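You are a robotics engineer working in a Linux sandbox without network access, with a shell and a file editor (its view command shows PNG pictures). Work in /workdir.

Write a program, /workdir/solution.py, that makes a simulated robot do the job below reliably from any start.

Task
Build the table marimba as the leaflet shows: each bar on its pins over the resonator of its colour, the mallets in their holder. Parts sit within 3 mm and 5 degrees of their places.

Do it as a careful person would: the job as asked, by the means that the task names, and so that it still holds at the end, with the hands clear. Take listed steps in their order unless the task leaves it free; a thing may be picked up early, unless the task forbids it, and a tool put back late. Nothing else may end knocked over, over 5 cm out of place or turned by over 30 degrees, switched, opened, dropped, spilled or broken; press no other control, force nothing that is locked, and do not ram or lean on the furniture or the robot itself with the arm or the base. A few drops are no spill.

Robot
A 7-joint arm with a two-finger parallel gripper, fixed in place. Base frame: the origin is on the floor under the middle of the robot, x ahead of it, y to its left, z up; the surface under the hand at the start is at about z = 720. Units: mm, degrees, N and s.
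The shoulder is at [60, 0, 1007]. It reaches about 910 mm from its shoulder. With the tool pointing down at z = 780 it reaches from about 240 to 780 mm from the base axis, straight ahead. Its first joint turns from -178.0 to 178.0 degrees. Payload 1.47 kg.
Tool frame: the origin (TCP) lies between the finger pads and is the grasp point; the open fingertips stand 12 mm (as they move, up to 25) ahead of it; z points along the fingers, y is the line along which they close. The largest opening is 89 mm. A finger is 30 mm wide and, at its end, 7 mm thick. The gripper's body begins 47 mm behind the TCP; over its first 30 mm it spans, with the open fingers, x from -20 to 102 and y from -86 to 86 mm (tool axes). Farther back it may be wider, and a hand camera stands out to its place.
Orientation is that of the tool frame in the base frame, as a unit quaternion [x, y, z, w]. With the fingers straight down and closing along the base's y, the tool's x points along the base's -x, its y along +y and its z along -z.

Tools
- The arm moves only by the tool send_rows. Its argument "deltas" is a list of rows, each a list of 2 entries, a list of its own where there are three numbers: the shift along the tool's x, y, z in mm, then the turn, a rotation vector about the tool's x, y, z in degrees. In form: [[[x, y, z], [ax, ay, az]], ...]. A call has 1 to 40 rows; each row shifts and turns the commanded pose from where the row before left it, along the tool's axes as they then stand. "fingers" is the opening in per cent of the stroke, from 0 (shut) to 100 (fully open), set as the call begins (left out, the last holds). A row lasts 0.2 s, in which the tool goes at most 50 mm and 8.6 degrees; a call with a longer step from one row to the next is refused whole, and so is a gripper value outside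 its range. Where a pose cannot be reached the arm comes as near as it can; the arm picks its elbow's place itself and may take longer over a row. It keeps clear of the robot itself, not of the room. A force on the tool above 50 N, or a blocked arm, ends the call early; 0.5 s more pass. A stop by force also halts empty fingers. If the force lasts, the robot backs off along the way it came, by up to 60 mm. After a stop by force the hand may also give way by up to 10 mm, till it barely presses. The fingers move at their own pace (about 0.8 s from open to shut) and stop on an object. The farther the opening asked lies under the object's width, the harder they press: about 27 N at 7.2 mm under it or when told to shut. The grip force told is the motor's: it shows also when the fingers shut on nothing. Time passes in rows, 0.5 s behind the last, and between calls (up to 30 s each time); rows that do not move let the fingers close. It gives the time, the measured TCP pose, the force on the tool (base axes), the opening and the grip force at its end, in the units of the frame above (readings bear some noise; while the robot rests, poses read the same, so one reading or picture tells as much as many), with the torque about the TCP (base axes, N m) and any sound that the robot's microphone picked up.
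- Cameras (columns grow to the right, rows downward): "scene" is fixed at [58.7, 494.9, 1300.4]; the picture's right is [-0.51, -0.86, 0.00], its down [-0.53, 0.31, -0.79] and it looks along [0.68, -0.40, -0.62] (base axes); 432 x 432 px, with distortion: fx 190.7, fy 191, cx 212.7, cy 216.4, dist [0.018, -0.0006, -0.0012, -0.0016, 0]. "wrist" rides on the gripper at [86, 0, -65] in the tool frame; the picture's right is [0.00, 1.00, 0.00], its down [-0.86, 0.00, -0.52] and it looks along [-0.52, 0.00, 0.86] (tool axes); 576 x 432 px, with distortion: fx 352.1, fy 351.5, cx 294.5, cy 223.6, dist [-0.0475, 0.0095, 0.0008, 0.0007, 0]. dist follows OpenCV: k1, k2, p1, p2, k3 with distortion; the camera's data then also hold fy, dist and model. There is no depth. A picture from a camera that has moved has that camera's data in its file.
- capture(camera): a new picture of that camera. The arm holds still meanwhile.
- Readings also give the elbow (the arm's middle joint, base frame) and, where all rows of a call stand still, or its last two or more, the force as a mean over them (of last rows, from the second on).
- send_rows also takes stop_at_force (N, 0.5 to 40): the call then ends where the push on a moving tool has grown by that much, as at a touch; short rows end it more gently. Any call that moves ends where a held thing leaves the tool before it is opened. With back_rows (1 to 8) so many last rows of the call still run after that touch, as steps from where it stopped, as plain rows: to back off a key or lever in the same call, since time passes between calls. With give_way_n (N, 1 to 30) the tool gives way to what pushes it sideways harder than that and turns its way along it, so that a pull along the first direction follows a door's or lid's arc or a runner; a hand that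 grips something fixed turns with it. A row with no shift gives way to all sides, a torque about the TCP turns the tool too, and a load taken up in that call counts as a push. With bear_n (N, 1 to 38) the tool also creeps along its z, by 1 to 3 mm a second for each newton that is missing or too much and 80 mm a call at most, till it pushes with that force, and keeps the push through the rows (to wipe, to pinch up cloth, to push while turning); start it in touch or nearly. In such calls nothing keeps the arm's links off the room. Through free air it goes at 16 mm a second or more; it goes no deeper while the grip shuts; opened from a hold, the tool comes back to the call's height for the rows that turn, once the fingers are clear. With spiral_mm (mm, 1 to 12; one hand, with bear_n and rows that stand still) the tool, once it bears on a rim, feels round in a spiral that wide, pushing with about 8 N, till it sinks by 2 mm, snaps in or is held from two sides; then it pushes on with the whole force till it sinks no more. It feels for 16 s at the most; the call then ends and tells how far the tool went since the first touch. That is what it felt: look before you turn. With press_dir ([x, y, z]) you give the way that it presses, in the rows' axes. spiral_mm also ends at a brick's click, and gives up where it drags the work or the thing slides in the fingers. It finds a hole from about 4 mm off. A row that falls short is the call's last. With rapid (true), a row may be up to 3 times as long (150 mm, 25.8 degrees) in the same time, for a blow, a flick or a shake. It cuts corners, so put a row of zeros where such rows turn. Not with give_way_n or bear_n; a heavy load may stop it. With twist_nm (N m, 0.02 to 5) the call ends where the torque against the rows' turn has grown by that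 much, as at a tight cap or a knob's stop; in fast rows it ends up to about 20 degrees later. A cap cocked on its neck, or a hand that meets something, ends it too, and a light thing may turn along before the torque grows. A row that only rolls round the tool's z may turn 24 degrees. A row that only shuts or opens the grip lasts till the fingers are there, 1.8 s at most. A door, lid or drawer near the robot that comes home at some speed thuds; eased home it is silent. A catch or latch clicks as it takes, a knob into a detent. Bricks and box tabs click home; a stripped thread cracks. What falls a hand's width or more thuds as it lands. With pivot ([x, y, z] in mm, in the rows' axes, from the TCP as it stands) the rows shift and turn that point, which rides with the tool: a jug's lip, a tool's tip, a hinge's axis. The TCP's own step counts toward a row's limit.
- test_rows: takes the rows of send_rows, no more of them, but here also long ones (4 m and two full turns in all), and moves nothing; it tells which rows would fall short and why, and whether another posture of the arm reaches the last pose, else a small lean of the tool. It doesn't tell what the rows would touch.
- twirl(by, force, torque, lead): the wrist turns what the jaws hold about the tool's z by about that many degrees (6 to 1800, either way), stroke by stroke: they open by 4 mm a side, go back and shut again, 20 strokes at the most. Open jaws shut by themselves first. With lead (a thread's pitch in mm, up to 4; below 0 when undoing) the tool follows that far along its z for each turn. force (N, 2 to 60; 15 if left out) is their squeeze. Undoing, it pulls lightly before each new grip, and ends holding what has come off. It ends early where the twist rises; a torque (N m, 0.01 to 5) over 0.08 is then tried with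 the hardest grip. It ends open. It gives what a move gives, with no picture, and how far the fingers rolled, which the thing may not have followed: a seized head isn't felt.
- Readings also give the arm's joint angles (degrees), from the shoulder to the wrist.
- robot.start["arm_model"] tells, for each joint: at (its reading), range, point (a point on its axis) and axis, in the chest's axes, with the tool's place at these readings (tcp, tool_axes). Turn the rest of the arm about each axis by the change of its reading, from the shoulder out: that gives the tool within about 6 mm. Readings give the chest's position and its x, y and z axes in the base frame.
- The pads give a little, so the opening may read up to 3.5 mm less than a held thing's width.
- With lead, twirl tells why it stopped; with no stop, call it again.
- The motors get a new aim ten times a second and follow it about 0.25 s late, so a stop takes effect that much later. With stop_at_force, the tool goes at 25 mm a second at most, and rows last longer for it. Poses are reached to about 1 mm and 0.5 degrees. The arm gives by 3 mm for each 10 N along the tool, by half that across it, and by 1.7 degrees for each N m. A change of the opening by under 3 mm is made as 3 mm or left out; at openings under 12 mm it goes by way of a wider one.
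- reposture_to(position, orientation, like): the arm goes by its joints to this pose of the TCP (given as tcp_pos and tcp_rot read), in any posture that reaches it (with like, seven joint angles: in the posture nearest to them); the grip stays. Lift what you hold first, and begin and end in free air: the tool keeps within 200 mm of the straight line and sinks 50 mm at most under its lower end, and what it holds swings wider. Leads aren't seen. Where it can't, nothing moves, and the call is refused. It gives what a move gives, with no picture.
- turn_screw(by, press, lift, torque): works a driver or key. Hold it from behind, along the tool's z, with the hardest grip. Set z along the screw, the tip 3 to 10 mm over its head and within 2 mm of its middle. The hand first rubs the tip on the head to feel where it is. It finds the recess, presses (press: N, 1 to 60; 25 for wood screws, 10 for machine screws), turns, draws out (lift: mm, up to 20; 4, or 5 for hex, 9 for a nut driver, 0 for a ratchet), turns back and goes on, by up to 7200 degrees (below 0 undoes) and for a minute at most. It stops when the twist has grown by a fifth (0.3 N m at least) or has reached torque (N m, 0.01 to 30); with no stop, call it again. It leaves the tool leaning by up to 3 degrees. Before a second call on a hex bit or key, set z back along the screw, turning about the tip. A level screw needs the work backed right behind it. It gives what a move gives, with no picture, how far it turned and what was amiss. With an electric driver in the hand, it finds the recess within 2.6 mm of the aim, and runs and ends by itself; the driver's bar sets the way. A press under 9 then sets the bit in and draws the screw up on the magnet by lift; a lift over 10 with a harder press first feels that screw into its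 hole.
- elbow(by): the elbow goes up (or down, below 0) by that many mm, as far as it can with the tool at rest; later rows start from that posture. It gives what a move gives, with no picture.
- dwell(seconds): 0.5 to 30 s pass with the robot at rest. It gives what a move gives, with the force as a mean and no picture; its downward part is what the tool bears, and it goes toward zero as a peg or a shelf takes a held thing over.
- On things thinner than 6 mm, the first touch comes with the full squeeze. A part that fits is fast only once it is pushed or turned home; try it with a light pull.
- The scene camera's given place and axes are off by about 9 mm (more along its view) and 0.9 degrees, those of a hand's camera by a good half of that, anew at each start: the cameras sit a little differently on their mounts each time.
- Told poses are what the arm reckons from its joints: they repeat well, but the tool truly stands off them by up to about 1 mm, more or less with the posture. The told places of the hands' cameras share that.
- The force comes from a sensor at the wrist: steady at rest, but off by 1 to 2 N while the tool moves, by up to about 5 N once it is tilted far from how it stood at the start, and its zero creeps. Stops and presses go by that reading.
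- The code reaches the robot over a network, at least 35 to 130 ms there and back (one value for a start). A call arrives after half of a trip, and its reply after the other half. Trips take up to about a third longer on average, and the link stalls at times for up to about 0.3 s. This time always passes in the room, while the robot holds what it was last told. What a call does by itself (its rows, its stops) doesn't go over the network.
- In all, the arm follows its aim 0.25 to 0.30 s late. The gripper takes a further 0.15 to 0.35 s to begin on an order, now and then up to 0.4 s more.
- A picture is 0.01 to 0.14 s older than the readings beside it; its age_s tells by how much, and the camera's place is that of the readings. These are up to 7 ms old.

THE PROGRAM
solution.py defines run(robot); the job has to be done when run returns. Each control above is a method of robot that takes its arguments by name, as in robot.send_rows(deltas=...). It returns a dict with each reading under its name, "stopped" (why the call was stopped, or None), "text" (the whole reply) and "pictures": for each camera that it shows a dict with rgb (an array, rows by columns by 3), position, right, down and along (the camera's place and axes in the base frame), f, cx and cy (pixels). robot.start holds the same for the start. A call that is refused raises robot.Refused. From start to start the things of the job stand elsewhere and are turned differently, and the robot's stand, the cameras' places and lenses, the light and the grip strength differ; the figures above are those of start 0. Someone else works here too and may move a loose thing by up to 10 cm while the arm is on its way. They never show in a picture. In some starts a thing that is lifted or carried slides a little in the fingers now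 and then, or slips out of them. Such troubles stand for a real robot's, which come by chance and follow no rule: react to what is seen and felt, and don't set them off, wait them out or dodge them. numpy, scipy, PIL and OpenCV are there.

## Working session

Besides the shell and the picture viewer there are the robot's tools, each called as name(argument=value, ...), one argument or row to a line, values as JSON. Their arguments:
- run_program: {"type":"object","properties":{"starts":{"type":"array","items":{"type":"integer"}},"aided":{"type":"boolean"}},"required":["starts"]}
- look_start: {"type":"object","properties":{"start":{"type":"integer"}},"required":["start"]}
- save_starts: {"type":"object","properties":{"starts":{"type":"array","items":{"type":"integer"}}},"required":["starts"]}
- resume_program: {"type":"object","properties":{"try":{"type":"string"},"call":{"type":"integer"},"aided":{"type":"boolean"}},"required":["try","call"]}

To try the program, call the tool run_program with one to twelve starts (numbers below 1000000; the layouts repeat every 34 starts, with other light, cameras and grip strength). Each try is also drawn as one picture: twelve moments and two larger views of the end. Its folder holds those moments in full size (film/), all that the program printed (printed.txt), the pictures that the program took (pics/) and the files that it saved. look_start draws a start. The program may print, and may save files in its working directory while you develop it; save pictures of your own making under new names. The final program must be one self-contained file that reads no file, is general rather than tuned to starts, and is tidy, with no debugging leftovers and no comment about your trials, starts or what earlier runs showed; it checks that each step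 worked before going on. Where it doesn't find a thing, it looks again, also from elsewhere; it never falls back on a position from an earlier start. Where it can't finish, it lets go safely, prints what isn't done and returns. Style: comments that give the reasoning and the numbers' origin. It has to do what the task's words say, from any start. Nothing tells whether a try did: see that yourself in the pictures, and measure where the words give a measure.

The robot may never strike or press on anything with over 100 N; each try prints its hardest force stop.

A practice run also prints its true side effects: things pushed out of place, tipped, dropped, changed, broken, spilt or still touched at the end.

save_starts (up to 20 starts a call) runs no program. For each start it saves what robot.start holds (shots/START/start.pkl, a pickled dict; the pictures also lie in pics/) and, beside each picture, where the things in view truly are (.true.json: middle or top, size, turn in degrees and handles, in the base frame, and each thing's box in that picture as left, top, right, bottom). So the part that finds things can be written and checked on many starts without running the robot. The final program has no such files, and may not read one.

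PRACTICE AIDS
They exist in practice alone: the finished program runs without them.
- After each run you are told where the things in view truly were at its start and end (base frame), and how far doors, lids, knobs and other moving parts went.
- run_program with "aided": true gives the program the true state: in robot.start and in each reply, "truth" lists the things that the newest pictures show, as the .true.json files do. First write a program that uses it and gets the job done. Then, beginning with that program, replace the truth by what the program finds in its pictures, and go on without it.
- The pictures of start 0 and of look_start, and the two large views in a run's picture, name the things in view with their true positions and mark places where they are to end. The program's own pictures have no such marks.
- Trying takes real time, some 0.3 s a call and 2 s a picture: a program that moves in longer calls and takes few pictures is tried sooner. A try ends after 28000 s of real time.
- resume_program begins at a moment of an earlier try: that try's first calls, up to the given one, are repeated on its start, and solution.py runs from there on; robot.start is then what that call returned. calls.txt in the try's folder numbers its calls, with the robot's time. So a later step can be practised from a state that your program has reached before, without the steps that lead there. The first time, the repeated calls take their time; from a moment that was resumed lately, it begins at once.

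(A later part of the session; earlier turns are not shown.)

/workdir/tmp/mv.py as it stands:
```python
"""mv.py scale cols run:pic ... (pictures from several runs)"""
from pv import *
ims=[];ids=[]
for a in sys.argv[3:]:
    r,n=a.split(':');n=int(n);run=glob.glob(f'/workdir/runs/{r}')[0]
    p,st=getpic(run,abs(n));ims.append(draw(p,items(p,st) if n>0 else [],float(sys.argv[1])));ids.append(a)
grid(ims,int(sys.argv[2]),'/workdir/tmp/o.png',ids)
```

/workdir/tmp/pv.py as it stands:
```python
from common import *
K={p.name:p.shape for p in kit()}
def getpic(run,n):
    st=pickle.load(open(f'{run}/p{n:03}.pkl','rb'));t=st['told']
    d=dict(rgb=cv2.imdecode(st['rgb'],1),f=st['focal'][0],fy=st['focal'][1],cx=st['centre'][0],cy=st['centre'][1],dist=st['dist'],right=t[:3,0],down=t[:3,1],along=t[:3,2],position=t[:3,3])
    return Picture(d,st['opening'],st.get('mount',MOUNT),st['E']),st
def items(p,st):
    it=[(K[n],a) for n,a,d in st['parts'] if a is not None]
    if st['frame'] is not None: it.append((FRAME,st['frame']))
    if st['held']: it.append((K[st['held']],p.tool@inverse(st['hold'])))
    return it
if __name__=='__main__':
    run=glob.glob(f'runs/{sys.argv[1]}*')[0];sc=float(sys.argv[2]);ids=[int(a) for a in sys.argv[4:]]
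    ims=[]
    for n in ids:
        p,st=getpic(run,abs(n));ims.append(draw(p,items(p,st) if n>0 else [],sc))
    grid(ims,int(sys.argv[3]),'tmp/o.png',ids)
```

```bash
cd /workdir && grep -n "SIDESTEP" runs/051_*/log.txt; grep -v swing runs/051_start197/log.txt | tail -70
```

```text
runs/051_start197/log.txt:73:[254]   SIDESTEP [-18.79   6.84   0.  ]
runs/051_start200/log.txt:66:[235]   SIDESTEP [10.   17.32  0.  ]
runs/051_start234/log.txt:70:[261]   SIDESTEP [10.   17.32  0.  ]
[643]   pic 82 lag [ 0.05 -0.29  0.32  0.1   0.1   0.27] q [ -34.  -27.   -1.  138.   26.   60. -102.]
[643]   located; missing []
[643] BLUE BAR [ 467. -184.  812.] NO PLAN
[643]   ! approach the hand finds no room to take the blue bar
[647]   pic 83 lag [ 0.35  0.06  0.32  0.07 -0.15  0.11] q [ 28. -39.   0. 147. -18.  49. -26.]
[650]   pic 84 lag [ 0.27 -0.51 -0.24 -0.03  0.3  -0.14] q [ -17.  -36.   -2.  144.   25.   72. -164.]
[655]   pic 85 lag [0.01 0.02 0.38 0.02 0.12 0.07] q [-32. -37.   1. 142.  19.  53.  23.]
[655]   sits red bar 3 edges 0.97 n 331 [ 0.85  0.01  0.14 -0.01  0.06  0.21]
[655]   sits orange bar 3 edges 0.97 n 313 [ 0.12  0.28  0.09 -0.    0.05 -0.08]
[655]   sits yellow bar 3 edges 0.98 n 279 [-0.27  0.89  0.09 -0.01  0.05 -0.25]
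[655]   sits green bar 3 edges 0.98 n 283 [ 0.71  0.74  0.08 -0.    0.03  0.04]
[655]   sits teal bar 3 edges 0.98 n 277 [0.48 0.24 0.07 0.   0.03 0.04]
[655]   sits purple bar 3 edges 0.95 n 189 [ 0.52  0.12 -0.02  0.01  0.01  0.07]
[658]   pic 86 lag [ 0.01 -0.16  0.25  0.35  0.1   0.08] q [-17. -29.   1. 140. -25.  56.  94.]
[663]   pic 87 lag [-0.13 -0.27  0.1   0.15  0.21 -0.01] q [ -33.  -27.   -1.  138.   26.   59. -101.]
[663]   located; missing []
[663] BLUE BAR [ 467. -184.  812.] NO PLAN
[663]   ! approach the hand finds no room to take the blue bar
[667]   pic 88 lag [-0.47  0.36  0.04  0.07  0.15 -0.11] q [ 27. -39.   0. 147. -18.  49. -26.]
[670]   pic 89 lag [ 0.51 -0.03  0.12 -0.02  0.02 -0.12] q [ -17.  -36.   -2.  144.   25.   72. -164.]
[675]   pic 90 lag [-0.24 -0.21  0.27  0.1   0.15  0.12] q [-32. -37.   1. 142.  19.  54.  23.]
[675]   sits red bar 3 edges 0.97 n 330 [ 0.89  0.1   0.1  -0.    0.04  0.19]
[675]   sits orange bar 3 edges 0.97 n 313 [ 0.19  0.3   0.05 -0.    0.03 -0.09]
[675]   sits yellow bar 3 edges 0.97 n 280 [-0.2   0.84  0.07 -0.01  0.03 -0.31]
[675]   sits green bar 3 edges 0.98 n 283 [ 0.78  0.62  0.08 -0.    0.02 -0.01]
[675]   sits teal bar 3 edges 0.96 n 280 [ 0.55  0.04  0.08  0.    0.02 -0.  ]
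[675]   sits purple bar 3 edges 0.94 n 191 [ 0.54 -0.04  0.02  0.01 -0.    0.06]
[678]   pic 91 lag [-0.35  0.09 -0.    0.2   0.14  0.06] q [-17. -29.   1. 140. -25.  56.  94.]
[683]   pic 92 lag [-0.05 -0.4  -0.58  0.04 -0.06  0.16] q [ -33.  -27.   -1.  138.   26.   59. -102.]
[683]   located; missing []
[683] BLUE BAR [ 467. -184.  812.] NO PLAN
[683]   ! approach the hand finds no room to take the blue bar
[686]   pic 93 lag [-0.15  0.33  0.32  0.01  0.14  0.04] q [ 27. -39.   0. 147. -18.  49. -26.]
[690]   pic 94 lag [-0.22 -0.24 -0.26  0.1   0.1  -0.05] q [ -17.  -36.   -2.  144.   25.   72. -164.]
[694]   pic 95 lag [ 0.23 -0.24  0.17  0.18 -0.05  0.21] q [-32. -37.   0. 142.  19.  53.  22.]
[694]   sits red bar 3 edges 0.96 n 328 [ 0.81  0.08  0.12 -0.    0.04  0.19]
[694]   sits orange bar 3 edges 0.97 n 313 [ 0.08  0.28  0.04 -0.    0.03 -0.09]
[694]   sits yellow bar 3 edges 0.97 n 282 [-0.3   0.92  0.07 -0.01  0.03 -0.2 ]
[694]   sits green bar 3 edges 0.98 n 287 [ 0.69  0.8   0.07 -0.01  0.03  0.07]
[694]   sits teal bar 3 edges 0.98 n 281 [ 0.58  0.17  0.08 -0.01  0.02  0.06]
[694]   sits purple bar 3 edges 0.94 n 190 [0.66 0.11 0.   0.01 0.01 0.03]
[698]   pic 96 lag [0.36 0.24 0.09 0.04 0.05 0.24] q [-17. -29.   1. 140. -25.  56.  94.]
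[702]   pic 97 lag [ 0.12 -0.02  0.3  -0.12  0.03 -0.19] q [ -33.  -27.   -1.  138.   26.   59. -101.]
[702]   located; missing []
[702] BLUE BAR [ 467. -184.  812.] NO PLAN
[702]   ! approach the hand finds no room to take the blue bar
[706]   pic 98 lag [ 0.28  0.66  0.28  0.18  0.03 -0.07] q [ 28. -39.   0. 147. -18.  49. -26.]
[710]   pic 99 lag [-0.22 -0.27 -0.22  0.19  0.11  0.05] q [ -17.  -36.   -2.  144.   25.   72. -164.]
[714]   pic 100 lag [-0.54  0.48  0.27 -0.04 -0.    0.11] q [-32. -37.   1. 142.  19.  53.  23.]
[714]   sits red bar 3 edges 0.98 n 329 [ 0.97 -0.01  0.04 -0.    0.03  0.22]
[714]   sits orange bar 3 edges 0.97 n 312 [ 0.27  0.23  0.02 -0.    0.02 -0.03]
[714]   sits yellow bar 3 edges 0.97 n 282 [-0.06  0.79  0.03 -0.01  0.03 -0.26]
[714]   sits green bar 3 edges 0.99 n 284 [ 0.89  0.65  0.02 -0.    0.01  0.01]
[714]   sits teal bar 3 edges 0.98 n 280 [ 0.54  0.07  0.02 -0.    0.01  0.05]
[714]   sits purple bar 3 edges 0.94 n 190 [ 0.54 -0.02 -0.04  0.01  0.02  0.15]
[718]   pic 101 lag [ 0.18  0.04  0.32  0.1   0.32 -0.02] q [-18. -29.   1. 140. -25.  56.  94.]
[722]   pic 102 lag [ 0.15 -0.28  0.08 -0.11  0.01 -0.15] q [ -33.  -27.   -1.  138.   26.   59. -102.]
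[722]   located; missing []
[722] BLUE BAR [ 467. -184.  812.] NO PLAN
[722]   ! approach the hand finds no room to take the blue bar
[726]   pic 103 lag [-0.38  0.39  0.   -0.13  0.17  0.02] q [ 28. -39.   0. 147. -18.  49. -26.]
[730]   pic 104 lag [ 0.52 -0.49 -0.    0.05  0.22 -0.  ] q [ -17.  -36.   -2.  144.   25.   72. -164.]
[734]   pic 105 lag [ 0.19 -0.27  0.76  0.04 -0.03  0.02] q [-32. -37.   1. 142.  19.  53.  23.]
[734]   sits red bar 3 edges 0.96 n 328 [ 0.85  0.13  0.1  -0.    0.04  0.21]
[734]   sits orange bar 3 edges 0.98 n 313 [ 0.12  0.33  0.04 -0.    0.03 -0.04]
[734]   sits yellow bar 3 edges 0.96 n 281 [-0.28  0.96  0.08 -0.01  0.03 -0.2 ]
[734]   sits green bar 3 edges 0.98 n 286 [ 0.74  0.82  0.08 -0.01  0.03  0.11]
[734]   sits teal bar 3 edges 0.97 n 281 [ 0.59  0.22  0.1  -0.    0.03  0.06]
[734]   sits purple bar 3 edges 0.94 n 192 [ 0.66  0.08  0.02  0.01  0.   -0.02]
[736] cpu 86 pictures 105
```

View /workdir/runs/051_start197/film.png

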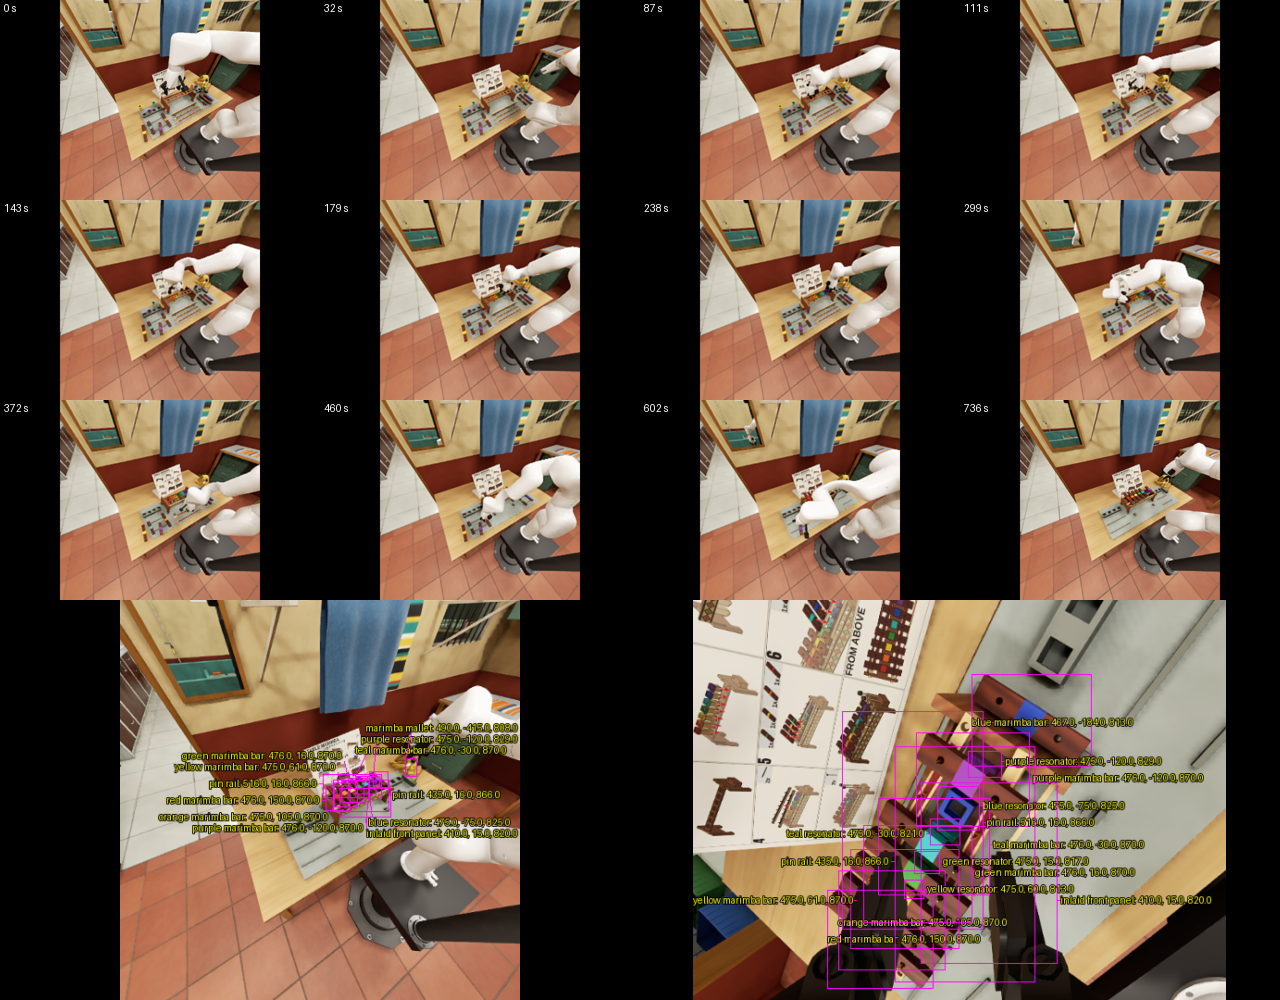

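```bash
cd /workdir && export OMP_NUM_THREADS=1 OPENBLAS_NUM_THREADS=1 && grep -v swing runs/051_start197/log.txt | grep -n -A28 "BLUE BAR" | head -60; python tmp/mv.py 1 2 051_start197:82 051_start197:-82 051_start197:81 051_start197:-81; cat tmp/jb.py
```

```text
194:[570] BLUE BAR [ 342. -355.  741.] cost 2.2 w28/42 tilt 0/0 drop 0 final True hold [ 0.    0.   24.14]
195-[577]   pic 72 lag [-0.25 -0.08  0.21  0.03  0.09  0.09] q [-47.   8.  -5. 130.   1.  42. -52.]
196-[577]   approach: moved [-0.09 -0.38  0.    0.   -0.    0.08]
197-[584]   took: width 28.1 27.8 F [0.0, 0.2, -0.5]
198-[588]   ! travel the blue bar slipped out of the fingers
199-[588]   ! line_up the blue bar slipped out of the fingers
200-[588]   ! put the blue bar slipped out of the fingers
201-[591]   pic 73 lag [-0.43  0.6  -0.32 -0.09  0.15  0.16] q [ -9. -32.   1. 142. -25.  58.  95.]
202-[595]   pic 74 lag [-0.68 -0.15  0.49 -0.06  0.23  0.06] q [ -26.  -30.   -1.  140.   25.   60. -100.]
203-[595]   located; missing []
204:[595] BLUE BAR [ 466. -184.  812.] NO PLAN
205-[595]   ! approach the hand finds no room to take the blue bar
206-[595] PURPLE BAR [291. 345. 740.] cost 2.2 w28/42 tilt 18/10 drop 0 final True hold [ 4.19  0.   23.77]
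207-[604]   pic 75 lag [ 0.07 -0.28 -0.16 -0.01  0.11 -0.17] q [ 64.  -0.   3. 143. -29.  38. -69.]
208-[604]   located; missing ['blue bar']
209-[604]   approach: moved [ 1.87  0.19  0.16  0.22  0.38 -0.01]
210-[612]   took: width 28.1 28.0 F [0.0, 0.5, -0.4]
211-[617]   pic 76 lag [-0.47 -0.61  0.59 -0.09 -0.01  0.08] q [  5.   4. -20. 118.  -2.  67. -14.]
212-[617]   held: change [-0.21 -0.02  0.05 -0.04 -0.01 -0.01] edges 0.88 paint 1.00 n 73
213-[617]   FRAME 1 [0. 0. 0.] total [ 0.23 -0.03  0.03]
214-[622]   lowered [ 0.01 -0.21  0.56 -0.26 -0.24  0.02] F [0.0, 0.1, 0.2] T [-0.06, -0.03, -0.01]
215-[625]   pic 77 lag [-0.06 -0.44 -0.14  0.05  0.08  0.11] q [  5.   2. -20. 114.  -2.  74. -14.]
216-[625]   FRAME 1 [0. 0. 0.] total [ 0.23 -0.03  0.03]
217-[625]   sits purple bar 1 edges 0.93 n 85 [ 0.03 -0.49  0.02 -0.    0.02  0.05]
218-[627]   pic 78 lag [-0.14 -0.29  0.18  0.19  0.01  0.02] q [ 28. -40.   0. 147. -18.  49. -26.]
219-[631]   pic 79 lag [-0.01 -0.31 -0.37  0.09  0.2  -0.21] q [ -17.  -36.   -2.  144.   25.   72. -164.]
220-[635]   pic 80 lag [ 0.64 -0.04  0.83  0.12  0.23 -0.  ] q [-32. -37.   1. 142.  19.  54.  23.]
221-[635]   sits red bar 3 edges 0.97 n 328 [ 0.93 -0.02  0.18 -0.01  0.05  0.18]
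222-[635]   sits orange bar 3 edges 0.96 n 312 [ 0.16  0.23  0.11 -0.    0.04 -0.13]
223-[635]   sits yellow bar 3 edges 0.96 n 283 [-0.23  0.84  0.12 -0.01  0.04 -0.36]
224-[635]   sits green bar 3 edges 0.98 n 286 [ 0.72  0.75  0.12 -0.    0.02  0.02]
225-[635]   sits teal bar 3 edges 0.97 n 278 [ 0.55  0.27  0.12 -0.    0.02  0.03]
226-[635]   sits purple bar 3 edges 0.95 n 190 [ 0.58  0.27  0.01  0.01  0.01 -0.07]
227-[638]   pic 81 lag [-0.16  0.34 -0.2  -0.06  0.1   0.32] q [-17. -29.   1. 140. -25.  56.  94.]
228-[643]   pic 82 lag [ 0.05 -0.29  0.32  0.1   0.1   0.27] q [ -34.  -27.   -1.  138.   26.   60. -102.]
229-[643]   located; missing []
230:[643] BLUE BAR [ 467. -184.  812.] NO PLAN
231-[643]   ! approach the hand finds no room to take the blue bar
232-[647]   pic 83 lag [ 0.35  0.06  0.32  0.07 -0.15  0.11] q [ 28. -39.   0. 147. -18.  49. -26.]
233-[650]   pic 84 lag [ 0.27 -0.51 -0.24 -0.03  0.3  -0.14] q [ -17.  -36.   -2.  144.   25.   72. -164.]
234-[655]   pic 85 lag [0.01 0.02 0.38 0.02 0.12 0.07] q [-32. -37.   1. 142.  19.  53.  23.]
235-[655]   sits red bar 3 edges 0.97 n 331 [ 0.85  0.01  0.14 -0.01  0.06  0.21]
236-[655]   sits orange bar 3 edges 0.97 n 313 [ 0.12  0.28  0.09 -0.    0.05 -0.08]
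237-[655]   sits yellow bar 3 edges 0.98 n 279 [-0.27  0.89  0.09 -0.01  0.05 -0.25]
238-[655]   sits green bar 3 edges 0.98 n 283 [ 0.71  0.74  0.08 -0.    0.03  0.04]
239-[655]   sits teal bar 3 edges 0.98 n 277 [0.48 0.24 0.07 0.   0.03 0.04]
240-[655]   sits purple bar 3 edges 0.95 n 189 [ 0.52  0.12 -0.02  0.01  0.01  0.07]
241-[658]   pic 86 lag [ 0.01 -0.16  0.25  0.35  0.1   0.08] q [-17. -29.   1. 140. -25.  56.  94.]
242-[663]   pic 87 lag [-0.13 -0.27  0.1   0.15  0.21 -0.01] q [ -33.  -27.   -1.  138.   26.   59. -101.]
243-[663]   located; missing []
244:[663] BLUE BAR [ 467. -184.  812.] NO PLAN
245-[663]   ! approach the hand finds no room to take the blue bar
246-[667]   pic 88 lag [-0.47  0.36  0.04  0.07  0.15 -0.11] q [ 27. -39.   0. 147. -18.  49. -26.]
247-[670]   pic 89 lag [ 0.51 -0.03  0.12 -0.02  0.02 -0.12] q [ -17.  -36.   -2.  144.   25.   72. -164.]
248-[675]   pic 90 lag [-0.24 -0.21  0.27  0.1   0.15  0.12] q [-32. -37.   1. 142.  19.  54.  23.]
249-[675]   sits red bar 3 edges 0.97 n 330 [ 0.89  0.1   0.1  -0.    0.04  0.19]
250-[675]   sits orange bar 3 edges 0.97 n 313 [ 0.19  0.3   0.05 -0.    0.03 -0.09]
251-[675]   sits yellow bar 3 edges 0.97 n 280 [-0.2   0.84  0.07 -0.01  0.03 -0.31]
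252-[675]   sits green bar 3 edges 0.98 n 283 [ 0.78  0.62  0.08 -0.    0.02 -0.01]
253-[675]   sits teal bar 3 edges 0.96 n 280 [ 0.55  0.04  0.08  0.    0.02 -0.  ]
from pv import *
import re
class Fake:
    Refused=Exception
    def __init__(s,st): s.start=st
def getjob(run,n):
    run=glob.glob(f'/workdir/runs/{run}*')[0];start=int(re.search(r'start(\d+)',run).group(1))
    p,st=getpic(run,n);first=pickle.load(open(f'{run}/p010.pkl','rb'))
    j=Job(Fake(pickle.load(open(f'/workdir/shots/{start%34}/start.pkl','rb'))))
    j.mount_error,j.frame,j.tray,j.leaflet=st['E'],st['frame'],first['frame'],st['leaflet']
    pool=list(j.parts)
    for name,at,done in st['parts']:
        q=[a for a in pool if a.name==name][0];pool.remove(q);q.at,q.done=at,done
    j.overview=[getpic(run,k)[0] for k in range(1,10)]
    for v in j.overview: v.camera=v.told@st['E']
    j.arm.aim=st['aim'];j.p={q.name:q for q in j.parts}
    return j,p,st
```

```bash
cd /workdir && cat src/f_grips.py
```

```text
# ------------------------------------------------------------------------------------------------- grips

STEEPEST = 66       # the tool's greatest tilt, in degrees: flatter, the hand meets the table
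LOOK_BACK = 75      # how far back from a grip the camera looks at the part: it is then in the picture's middle
LIFT = 45           # takes a part out of the tray's deepest socket, 30 mm
HOVER = 12          # how high a part is held over what takes it, for a look
LET_GO = 6          # the fingers open by this much to let go: 3 mm a side fits between collars, 13 mm apart

# A family of grips: their width, the tool's poses in the part's frame, their costs and, if the fingers are to come
# at a slant to the faces, the width and the tool's offset that they start from.
Grips = collections.namedtuple("Grips", "width holds cost slant", defaults=[None])
# Where a part may go, the heights it may drop from, the height of the way in, points that the camera should
# see from there, and whether that is its seat.
Places = collections.namedtuple("Places", "goals drops rise watch final")
Plan = collections.namedtuple("Plan", "cost width opening hold slant path goal drop")


def grips_on(shape, block, across, anchors, depths, least=50):
    """Grips on two opposite faces of a block of a shape (a row for Boxes.of), which close along axis across.

    The fingertips pass each of the anchors by each of the depths, from all sides round that axis, and the
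    pads must cover least square mm. The cost falls with the pads' hold.
    """
    block, closing = np.reshape(block, (3, 2)), np.eye(3)[across]
    width = np.ptp(block[across])
    square_on = np.c_[np.cross(closing, -Z), closing, -Z] if across < 2 else np.c_[Y, Z, X]
    turns = [square_on @ rot(tilt * Y) @ rot(flip * Z) for tilt in range(0, 360, 10) for flip in (0, 180)]
    offsets = lattice((-7, 0, 7), [0], np.array(depths) - fingertip(width))
    holds = (spread_over(anchors, turns)[:, None] @ spread_over(offsets, [np.eye(3)])).reshape(-1, 4, 4)
    face = lattice(*([0] if axis == across else np.arange(low + 1, high, 2) for axis, (low, high) in enumerate(block)))
    pads = np.linalg.inv(holds @ pose((fingertip(width) - 15) * Z))     # a pad is 30 mm square
    touched = np.array([(abs(apply(pad, face)) < 15).all(1) for pad in pads])
    area = 4.0 * touched.sum(1) + 1e-6
    lever = np.linalg.norm(4 * touched @ face / area[:, None] - shape.corners.mean(0), axis=1)
    cost = 250 / area + (lever / 60) ** 2 + 0.1 * np.tile(abs(offsets[:, 0]) > 0, len(holds) // len(offsets))
    able = area > least
    able[able] = hand_boxes(width + 1).gaps(shape.boxes, holds[able], 1) > 0
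    return Grips(width, holds[able], cost[able])


def scoops():
    """Grips that stand a toppled panel up. One pad meets its raised edge, that deep, and the other fingertip its
    upper face; as they shut and rise, that tip rides up the face and turns the panel square to the pads."""
    families, along = [], np.array((0, -22, 22, -45, 45, -68, 68, -100, 100, -135, 135))
    alike = spread_over(np.outer(along, X), [rot(180 * axis) for axis in (0 * X, X, Y, Z)])
    for (depth, slant), side, pitch in itertools.product(((16, 20), (16, 35), (16, 48), (13, 58), (10, 50), (10, 65)),
                                                         (1, -1), (0, 20, -20)):
        corner = pose((0, 0, 24 - depth), rot((180 + pitch) * Y)) @ pose((13 * np.sign(pitch), 0, -fingertip(6)))
        width = (6 + depth * np.sin(np.radians(slant))) / np.cos(np.radians(slant))
        edge = pose((0, -3 * side, 24))
        start = edge @ turn(-side * slant * X) @ inverse(edge) @ pose(side * (width / 2 - 3) * Y) @ corner
        offset = inverse(corner) @ start @ pose((fingertip(6) - fingertip(width)) * Z)
        cost = np.repeat((along / 45) ** 2, 4) + (40 + abs(pitch)) / depth + slant / 20
        families.append(Grips(6, alike @ corner, cost, (width, offset)))
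    return families


def grips(part):
    """The families of grips that can set a part in its place, and of those that can only move it elsewhere."""
    shape = part.shape
    if part.kind == "resonator":
        collar, tube = (-16, 16, -16, 16, -COLLAR, 0), (-13, 13, -13, 13, TAPER - shape.length, -COLLAR)
        along = np.outer(np.linspace(-32, TAPER + 4 - shape.length, 3), Z)
        # With no room beside it, the collar's 3 mm ledge can be pinched. The depths keep the fingertips 0.6 mm off
        # the tube as they come from 0, 10, 20, 30 and 40 degrees round it.
        pinch = grips_on(shape, collar, 2, [-COLLAR / 2 * Z], (-13.6, -15.7, -17.3, -18.4, -19), least=10)
        return ([grips_on(shape, collar, across, [-6 * Z], (0, 3, 6, 10)) for across in (0, 1)],
                [grips_on(shape, tube, across, along, (-7, 0, 6)) for across in (0, 1)] + [pinch])
    if part.kind == "bar":
        half = shape.length / 2
        along = np.outer((0, -18, 18, -36, 36, 10 - half, half - 10), X)
        return [grips_on(shape, (-half, half, -14, 14, -6, 6), 1, along, (-3.8, -1, 1, 3))], []
    if part.kind == "rail":
        return [grips_on(shape, (-184, 184, -7, 7, -7, 7), 1, np.outer((0, -40, 40), X), (-3.4, -1.5, 1, 3.5))], []
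    if part.kind == "panel":
        board = (-169, 169, -3, 3, -24, 24)
        return ([grips_on(shape, board, 1, np.outer((0, -40, 40), X), (-6, 0))],
                scoops() + [grips_on(shape, board, 2, np.outer((0, -22, 22, -68, 68), X), (2, 6))])
    width, holds, cost, _ = grips_on(shape, (-12, 12, -12, 12, -12, 12), 0, [0 * Z], (8, 14))
    rolls = range(0, 180, 30)           # a mallet's head is round
    holds, cost = np.concatenate([turn(roll * Z) @ holds for roll in rolls]), np.tile(cost, len(rolls))
    # To aim its point the camera has to see it: between the picture's top, 31 degrees up, and the head in the middle.
    point = apply(np.linalg.inv(holds @ MOUNT), [-147 * Z])[:, 0]
    in_sight = abs(np.degrees(np.arctan2(point[:, 1], point[:, 2])) + 13) < 17
    return [Grips(width, holds[in_sight], cost[in_sight])], [Grips(width, holds[~in_sight], cost[~in_sight])]


def seats(part, frame, side):
    """The poses in which a part is in its place, all alike to the eye. Of twins, side 1 is the farther one."""
    y = PITCH * (3 - COLOURS.index(part.colour)) if part.colour in COLOURS else 0
    place, yaw, symmetry = {
        "resonator": ((0, y, RACK_TOP + COLLAR), 0, 90),
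        "panel": ((SLOT_X, 0, SLOT_FLOOR + 24), 90, 180),
        "rail": ((side * RAIL_X, 0, WALL_TOP + 7), 90 - side * np.degrees(np.arctan(RAIL_SLOPE)), 180),
        "bar": ((0, y, WALL_TOP + 14 + 6), 0, 180),
        "mallet": ((side * HOLDER_X, HOLDER_Y, HOLDER_TOP - HOLDER_DEPTH + 147), 0, 30)}[part.kind]
    turns = [rot((yaw + more) * Z) @ rot(flip * X) for more in range(0, 360, symmetry)
             for flip in ((0, 180) if part.kind == "panel" else (0,))]
    return frame @ spread_over([place], turns)


def way_in(part):
    """How far a part goes down from where it first meets what takes it, to its seat."""
    return {"resonator": part.shape.length - COLLAR, "panel": WALL_TOP - SLOT_FLOOR, "rail": DOWEL_TOP - WALL_TOP,
            "bar": PIN, "mallet": HOLDER_DEPTH}[part.kind]


def tilts(poses):
    return np.degrees(np.arccos(np.clip(-poses[..., 2, 2], -1, 1)))


class Planner:
    """Chooses how to grip a part so that the hand is free where it takes it and where it puts it."""

    def __init__(self, arm, fixed, loose, unknown, failed):
        self.arm, self.fixed, self.loose, self.unknown, self.failed = arm, fixed, loose, unknown, failed

    def crowding(self, paths, opening):
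        """A cost for how near the hand comes to things along each path (n, k, 4, 4); infinite if too near.

        The fingers go by feel, so at a price they may come close to fixed things. Loose things, which a
        touch topples, and the hand's bulk, which is less well known, get more room.
        """
        fingers = finger_boxes(opening)
        hand = Boxes.join([fingers.pick(fingers.middle[:, 2] > -15), fingers.pick(fingers.middle[:, 2] <= -15).grown(2),
                           PALM.grown(3)])
        gaps = np.full((2, len(paths)), 20.0)
        for k in range(paths.shape[1]):
            for gap, boxes in zip(gaps, (self.fixed, self.loose)):
                able = (gaps[0] > 0.3) & (gaps[1] > 2.5)
                gap[able] = np.minimum(gap[able], hand.gaps(boxes, paths[able, k], 20))
        able = (gaps[0] > 0.3) & (gaps[1] > 2.5)
        cost = np.full(len(paths), np.inf)
        cost[able] = (1.5 * np.exp((1.3 - gaps[0, able]) / 2) + 4 * (gaps[0, able] < 1.3) +
                      3 * np.exp((2.5 - gaps[1, able]) / 4) + 0.5 * (hand.gaps(self.unknown, paths[able, 0], 1) < 0))
        return cost

    def strain(self, path):
        """A cost for the arm's posture along a path; infinite if it cannot follow it or the forearm hits."""
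        joints = self.arm.posture(path)
        if joints is None or self.arm.forearm(joints[0]).gaps(Boxes.join([self.fixed, self.loose]), np.eye(4))[0] < 10:
            return np.inf
        bent_back = max(0.0, abs(joints[0, 4]) - 90)        # with the wrist bent back, the hand can hardly rise
        if bent_back and self.arm.posture([path[0], raised(path[-1], 75), raised(path[-1], 150)]) is None:
            return np.inf
        spare = np.minimum(joints - self.arm.limits[:, 0], self.arm.limits[:, 1] - joints).min()
        return np.exp(-spare / 8) + 0.3 * (joints[0, 6] / 170) ** 2 + abs(joints[0, 2]) / 70 + bent_back / 10

    def takings(self, at, width, holds, slant):
        """For each grip on a part at a pose: its path (grip, way down, way up), its cost and the best opening."""
        width, offset = slant or (width, np.eye(4))
        tools = at @ holds @ offset
        paths = np.stack([tools @ pose(-back * Z) for back in (0, LOOK_BACK / 3, 2 * LOOK_BACK / 3, LOOK_BACK)] +
                         [pose(up * Z) @ tools for up in (LIFT / 2, LIFT)], 1)
        able = (tilts(tools) < STEEPEST) & self.arm.near_enough(paths).all(1)
        cost, openings = np.where(able, (tilts(tools) / 40) ** 2, np.inf), np.full(len(holds), 14.0)
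        # A grip within 25 mm and some 20 degrees of one that failed may fail again; after four times it is ruled out.
        failures = sum(np.linalg.norm((tools - failed)[:, :3] * (36, 36, 36, 1), axis=(1, 2)) < 25
                       for failed in self.failed)
        cost += np.where(failures < 4, 3 * failures, np.inf)
        cost[able] += self.crowding(paths[able][:, [0, 4, 5]], width) / 2
        able = np.isfinite(cost)
        # Seven millimetres a side forgive any error of sight; where room is short, half of that will do.
        wide, narrow = (self.crowding(paths[able, :4], width + more) / 2 for more in (14, 7))
        cost[able] += np.minimum(wide, narrow + 0.5)
        openings[able] = np.where(wide < narrow + 0.5, 14, 7)
        return paths, cost, width + openings

    def puttings(self, goals, drops, rise, width, holds):
        """For each grip and each goal: the cost, and the least of the drops that leaves the fingers room."""
        tools = goals[None] @ holds[:, None]
        cost, drop = np.full(tools.shape[:2], np.inf), np.zeros(tools.shape[:2])
        able = (tilts(tools) < STEEPEST) & self.arm.near_enough(tools) & self.arm.near_enough(pose(rise * Z) @ tools)
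        for height in drops:
            paths = np.stack([pose(up * Z) @ tools[able] for up in (height, height + 25, rise)], 1)
            trial = np.full_like(cost, np.inf)
            trial[able] = self.crowding(paths, width + LET_GO) + (tilts(tools[able]) / 40) ** 2
            trial += (height > 0) + height / 8
            drop[trial < cost] = height
            cost = np.minimum(cost, trial)
        return cost, drop

    def choose(self, at, families, places):
        """The cheapest Plan to bring a part from a pose (None: it is in the hand) to one of its Places, or None."""
        options, (goals, drops, rise, watch, _) = [], places
        for width, holds, cost, slant in families:
            able = (tilts(goals[None] @ holds[:, None]) < STEEPEST).any(1)
            holds, cost = holds[able], cost[able]
            paths, openings = [None] * len(holds), np.zeros(len(holds))
            if at is not None:
                paths, taking, openings = self.takings(at, width, holds, slant)
                cost = cost + taking
            able = np.argsort(cost)[:min(400, np.isfinite(cost).sum())]
            putting, drop = self.puttings(goals, drops, rise, width, holds[able])
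            for row, goal in zip(*np.nonzero(np.isfinite(putting))):
                k = able[row]
                options.append(Plan(cost[k] + putting[row, goal], width, openings[k], holds[k], slant, paths[k],
                                    goals[goal], drop[row, goal]))
        best, strains = None, {}
        for plan in sorted(options, key=lambda option: option.cost):
            if len(strains) > 600 or (best and plan.cost > best.cost - 0.1):
                break
            tool = plan.goal @ plan.hold
            cost = plan.cost + 3 * self.fixed.hide(apply(raised(tool, rise), MOUNT[:3, 3]), watch).any()
            for path in ([] if at is None else [plan.path[[0, 3, 5]]]) + [np.array([tool, raised(tool, rise)])]:
                # Poses within some 12 mm and 3 degrees of each other share their strain.
                key = np.r_[path[0, :3, 3] / 12, path[0, :3, :3].ravel() * 20].round().tobytes()
                if key not in strains and cost < np.inf:
                    strains[key] = self.strain(path)
                cost += strains.get(key, np.inf)
            if cost < (best.cost if best else np.inf):
                best = plan._replace(cost=cost)
        return best

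    def dragging(self, shape, at, ground):
        """The tool's path (over, on and after) to drag a lying part into the open by the shut fingertips, or None.

        The spot that is pressed needs a free way; the rest can trail round a corner, but is better off without.
        """
        things, drags = Boxes.join([self.fixed, self.loose]), []
        tall = things.pick(things.middle[:, 2] + things.half[:, 2] > TABLE_Z + 30)
        middle = shape.ends.mean(0)
        # Pressed at an end, a part may tip; a bar that lies nearly level has to risk it, if only its end is in reach.
        shares = (0, 0.6, -0.6) + ((1.7, -1.7) if shape.ends[0, 0] and abs(at[2, 0]) < 0.05 else ())
        for share in shares:
            spot = apply(at, np.clip(middle + share * (shape.ends[0] - middle), *shape.corners[[0, -1]] * 0.85))
            spot[2] = shape.boxes.at(at).tops_near(spot, 0).max()
            piece = Boxes.of([(-13, 13, -13, 13, shape.boxes.lowest(at) + 2 - spot[2], 0)])
            for heading, far in itertools.product(range(0, 360, 15), (40, 70, 100)):
                shifts = spread_over(np.outer(np.linspace(0, far, 21), rot(heading * Z) @ X), [np.eye(3)])
                way = shifts @ pose(spot)
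                gaps, whole = piece.gaps(things, way), shape.boxes.gaps(things, shifts @ raised(at, 2), 0)
                if gaps.min() > min(gaps[0], 0) - 1 and piece.gaps(ground, way[-1])[0] < -13:
                    room = shape.boxes.gaps(tall, shifts[-1] @ at, 30)[0] + piece.gaps(tall, way[-1], 70)[0]
                    again = sum(np.linalg.norm((failed - way[-1])[:2, 3]) < 50 for failed in self.failed)
                    drags.append((far / 10 + 10 * (whole[0] - whole.min()) + 100 * again - room, way[::10, :3, 3]))
        turns = [rot(yaw * Z) @ rot((180 + pitch) * Y) @ rot(roll * X) for yaw, pitch, roll in
                 lattice(range(0, 360, 30), (0, 12, -12, 25, -25, 45, -45), (0, 20, -20, 38, -38))]
        tools = spread_over(7 * np.array([0 * Z, X, -X, Y, -Y]), turns)
        awkward = (tilts(tools) / 40) ** 2 + tools[:, :3, 3].any(1) / 2
        # Of slanting fingertips, the lowest edge or corner touches.
        corners = np.c_[-np.sign(tools[:, 2, :2].round(2)) * (13, 7), np.full(len(tools), fingertip(0))]
        tools[:, :3, 3] -= np.einsum("nij,nj->ni", tools[:, :3, :3], corners)
        for _, way in sorted(drags, key=lambda drag: drag[0])[:40]:
            paths = np.stack([pose(point) @ tools for point in (way[0] + LIFT * Z, *way, way[-1] + LIFT * Z)], 1)
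            cost = self.crowding(paths, 0) + awkward
            cost[np.argsort(cost)[40:]] = np.inf
            cost += [self.strain(path) if able else 0 for path, able in zip(paths, np.isfinite(cost))]
            if cost.min() < 10:
                return paths[cost.argmin(), [0, 1, 3]]
        return None
```

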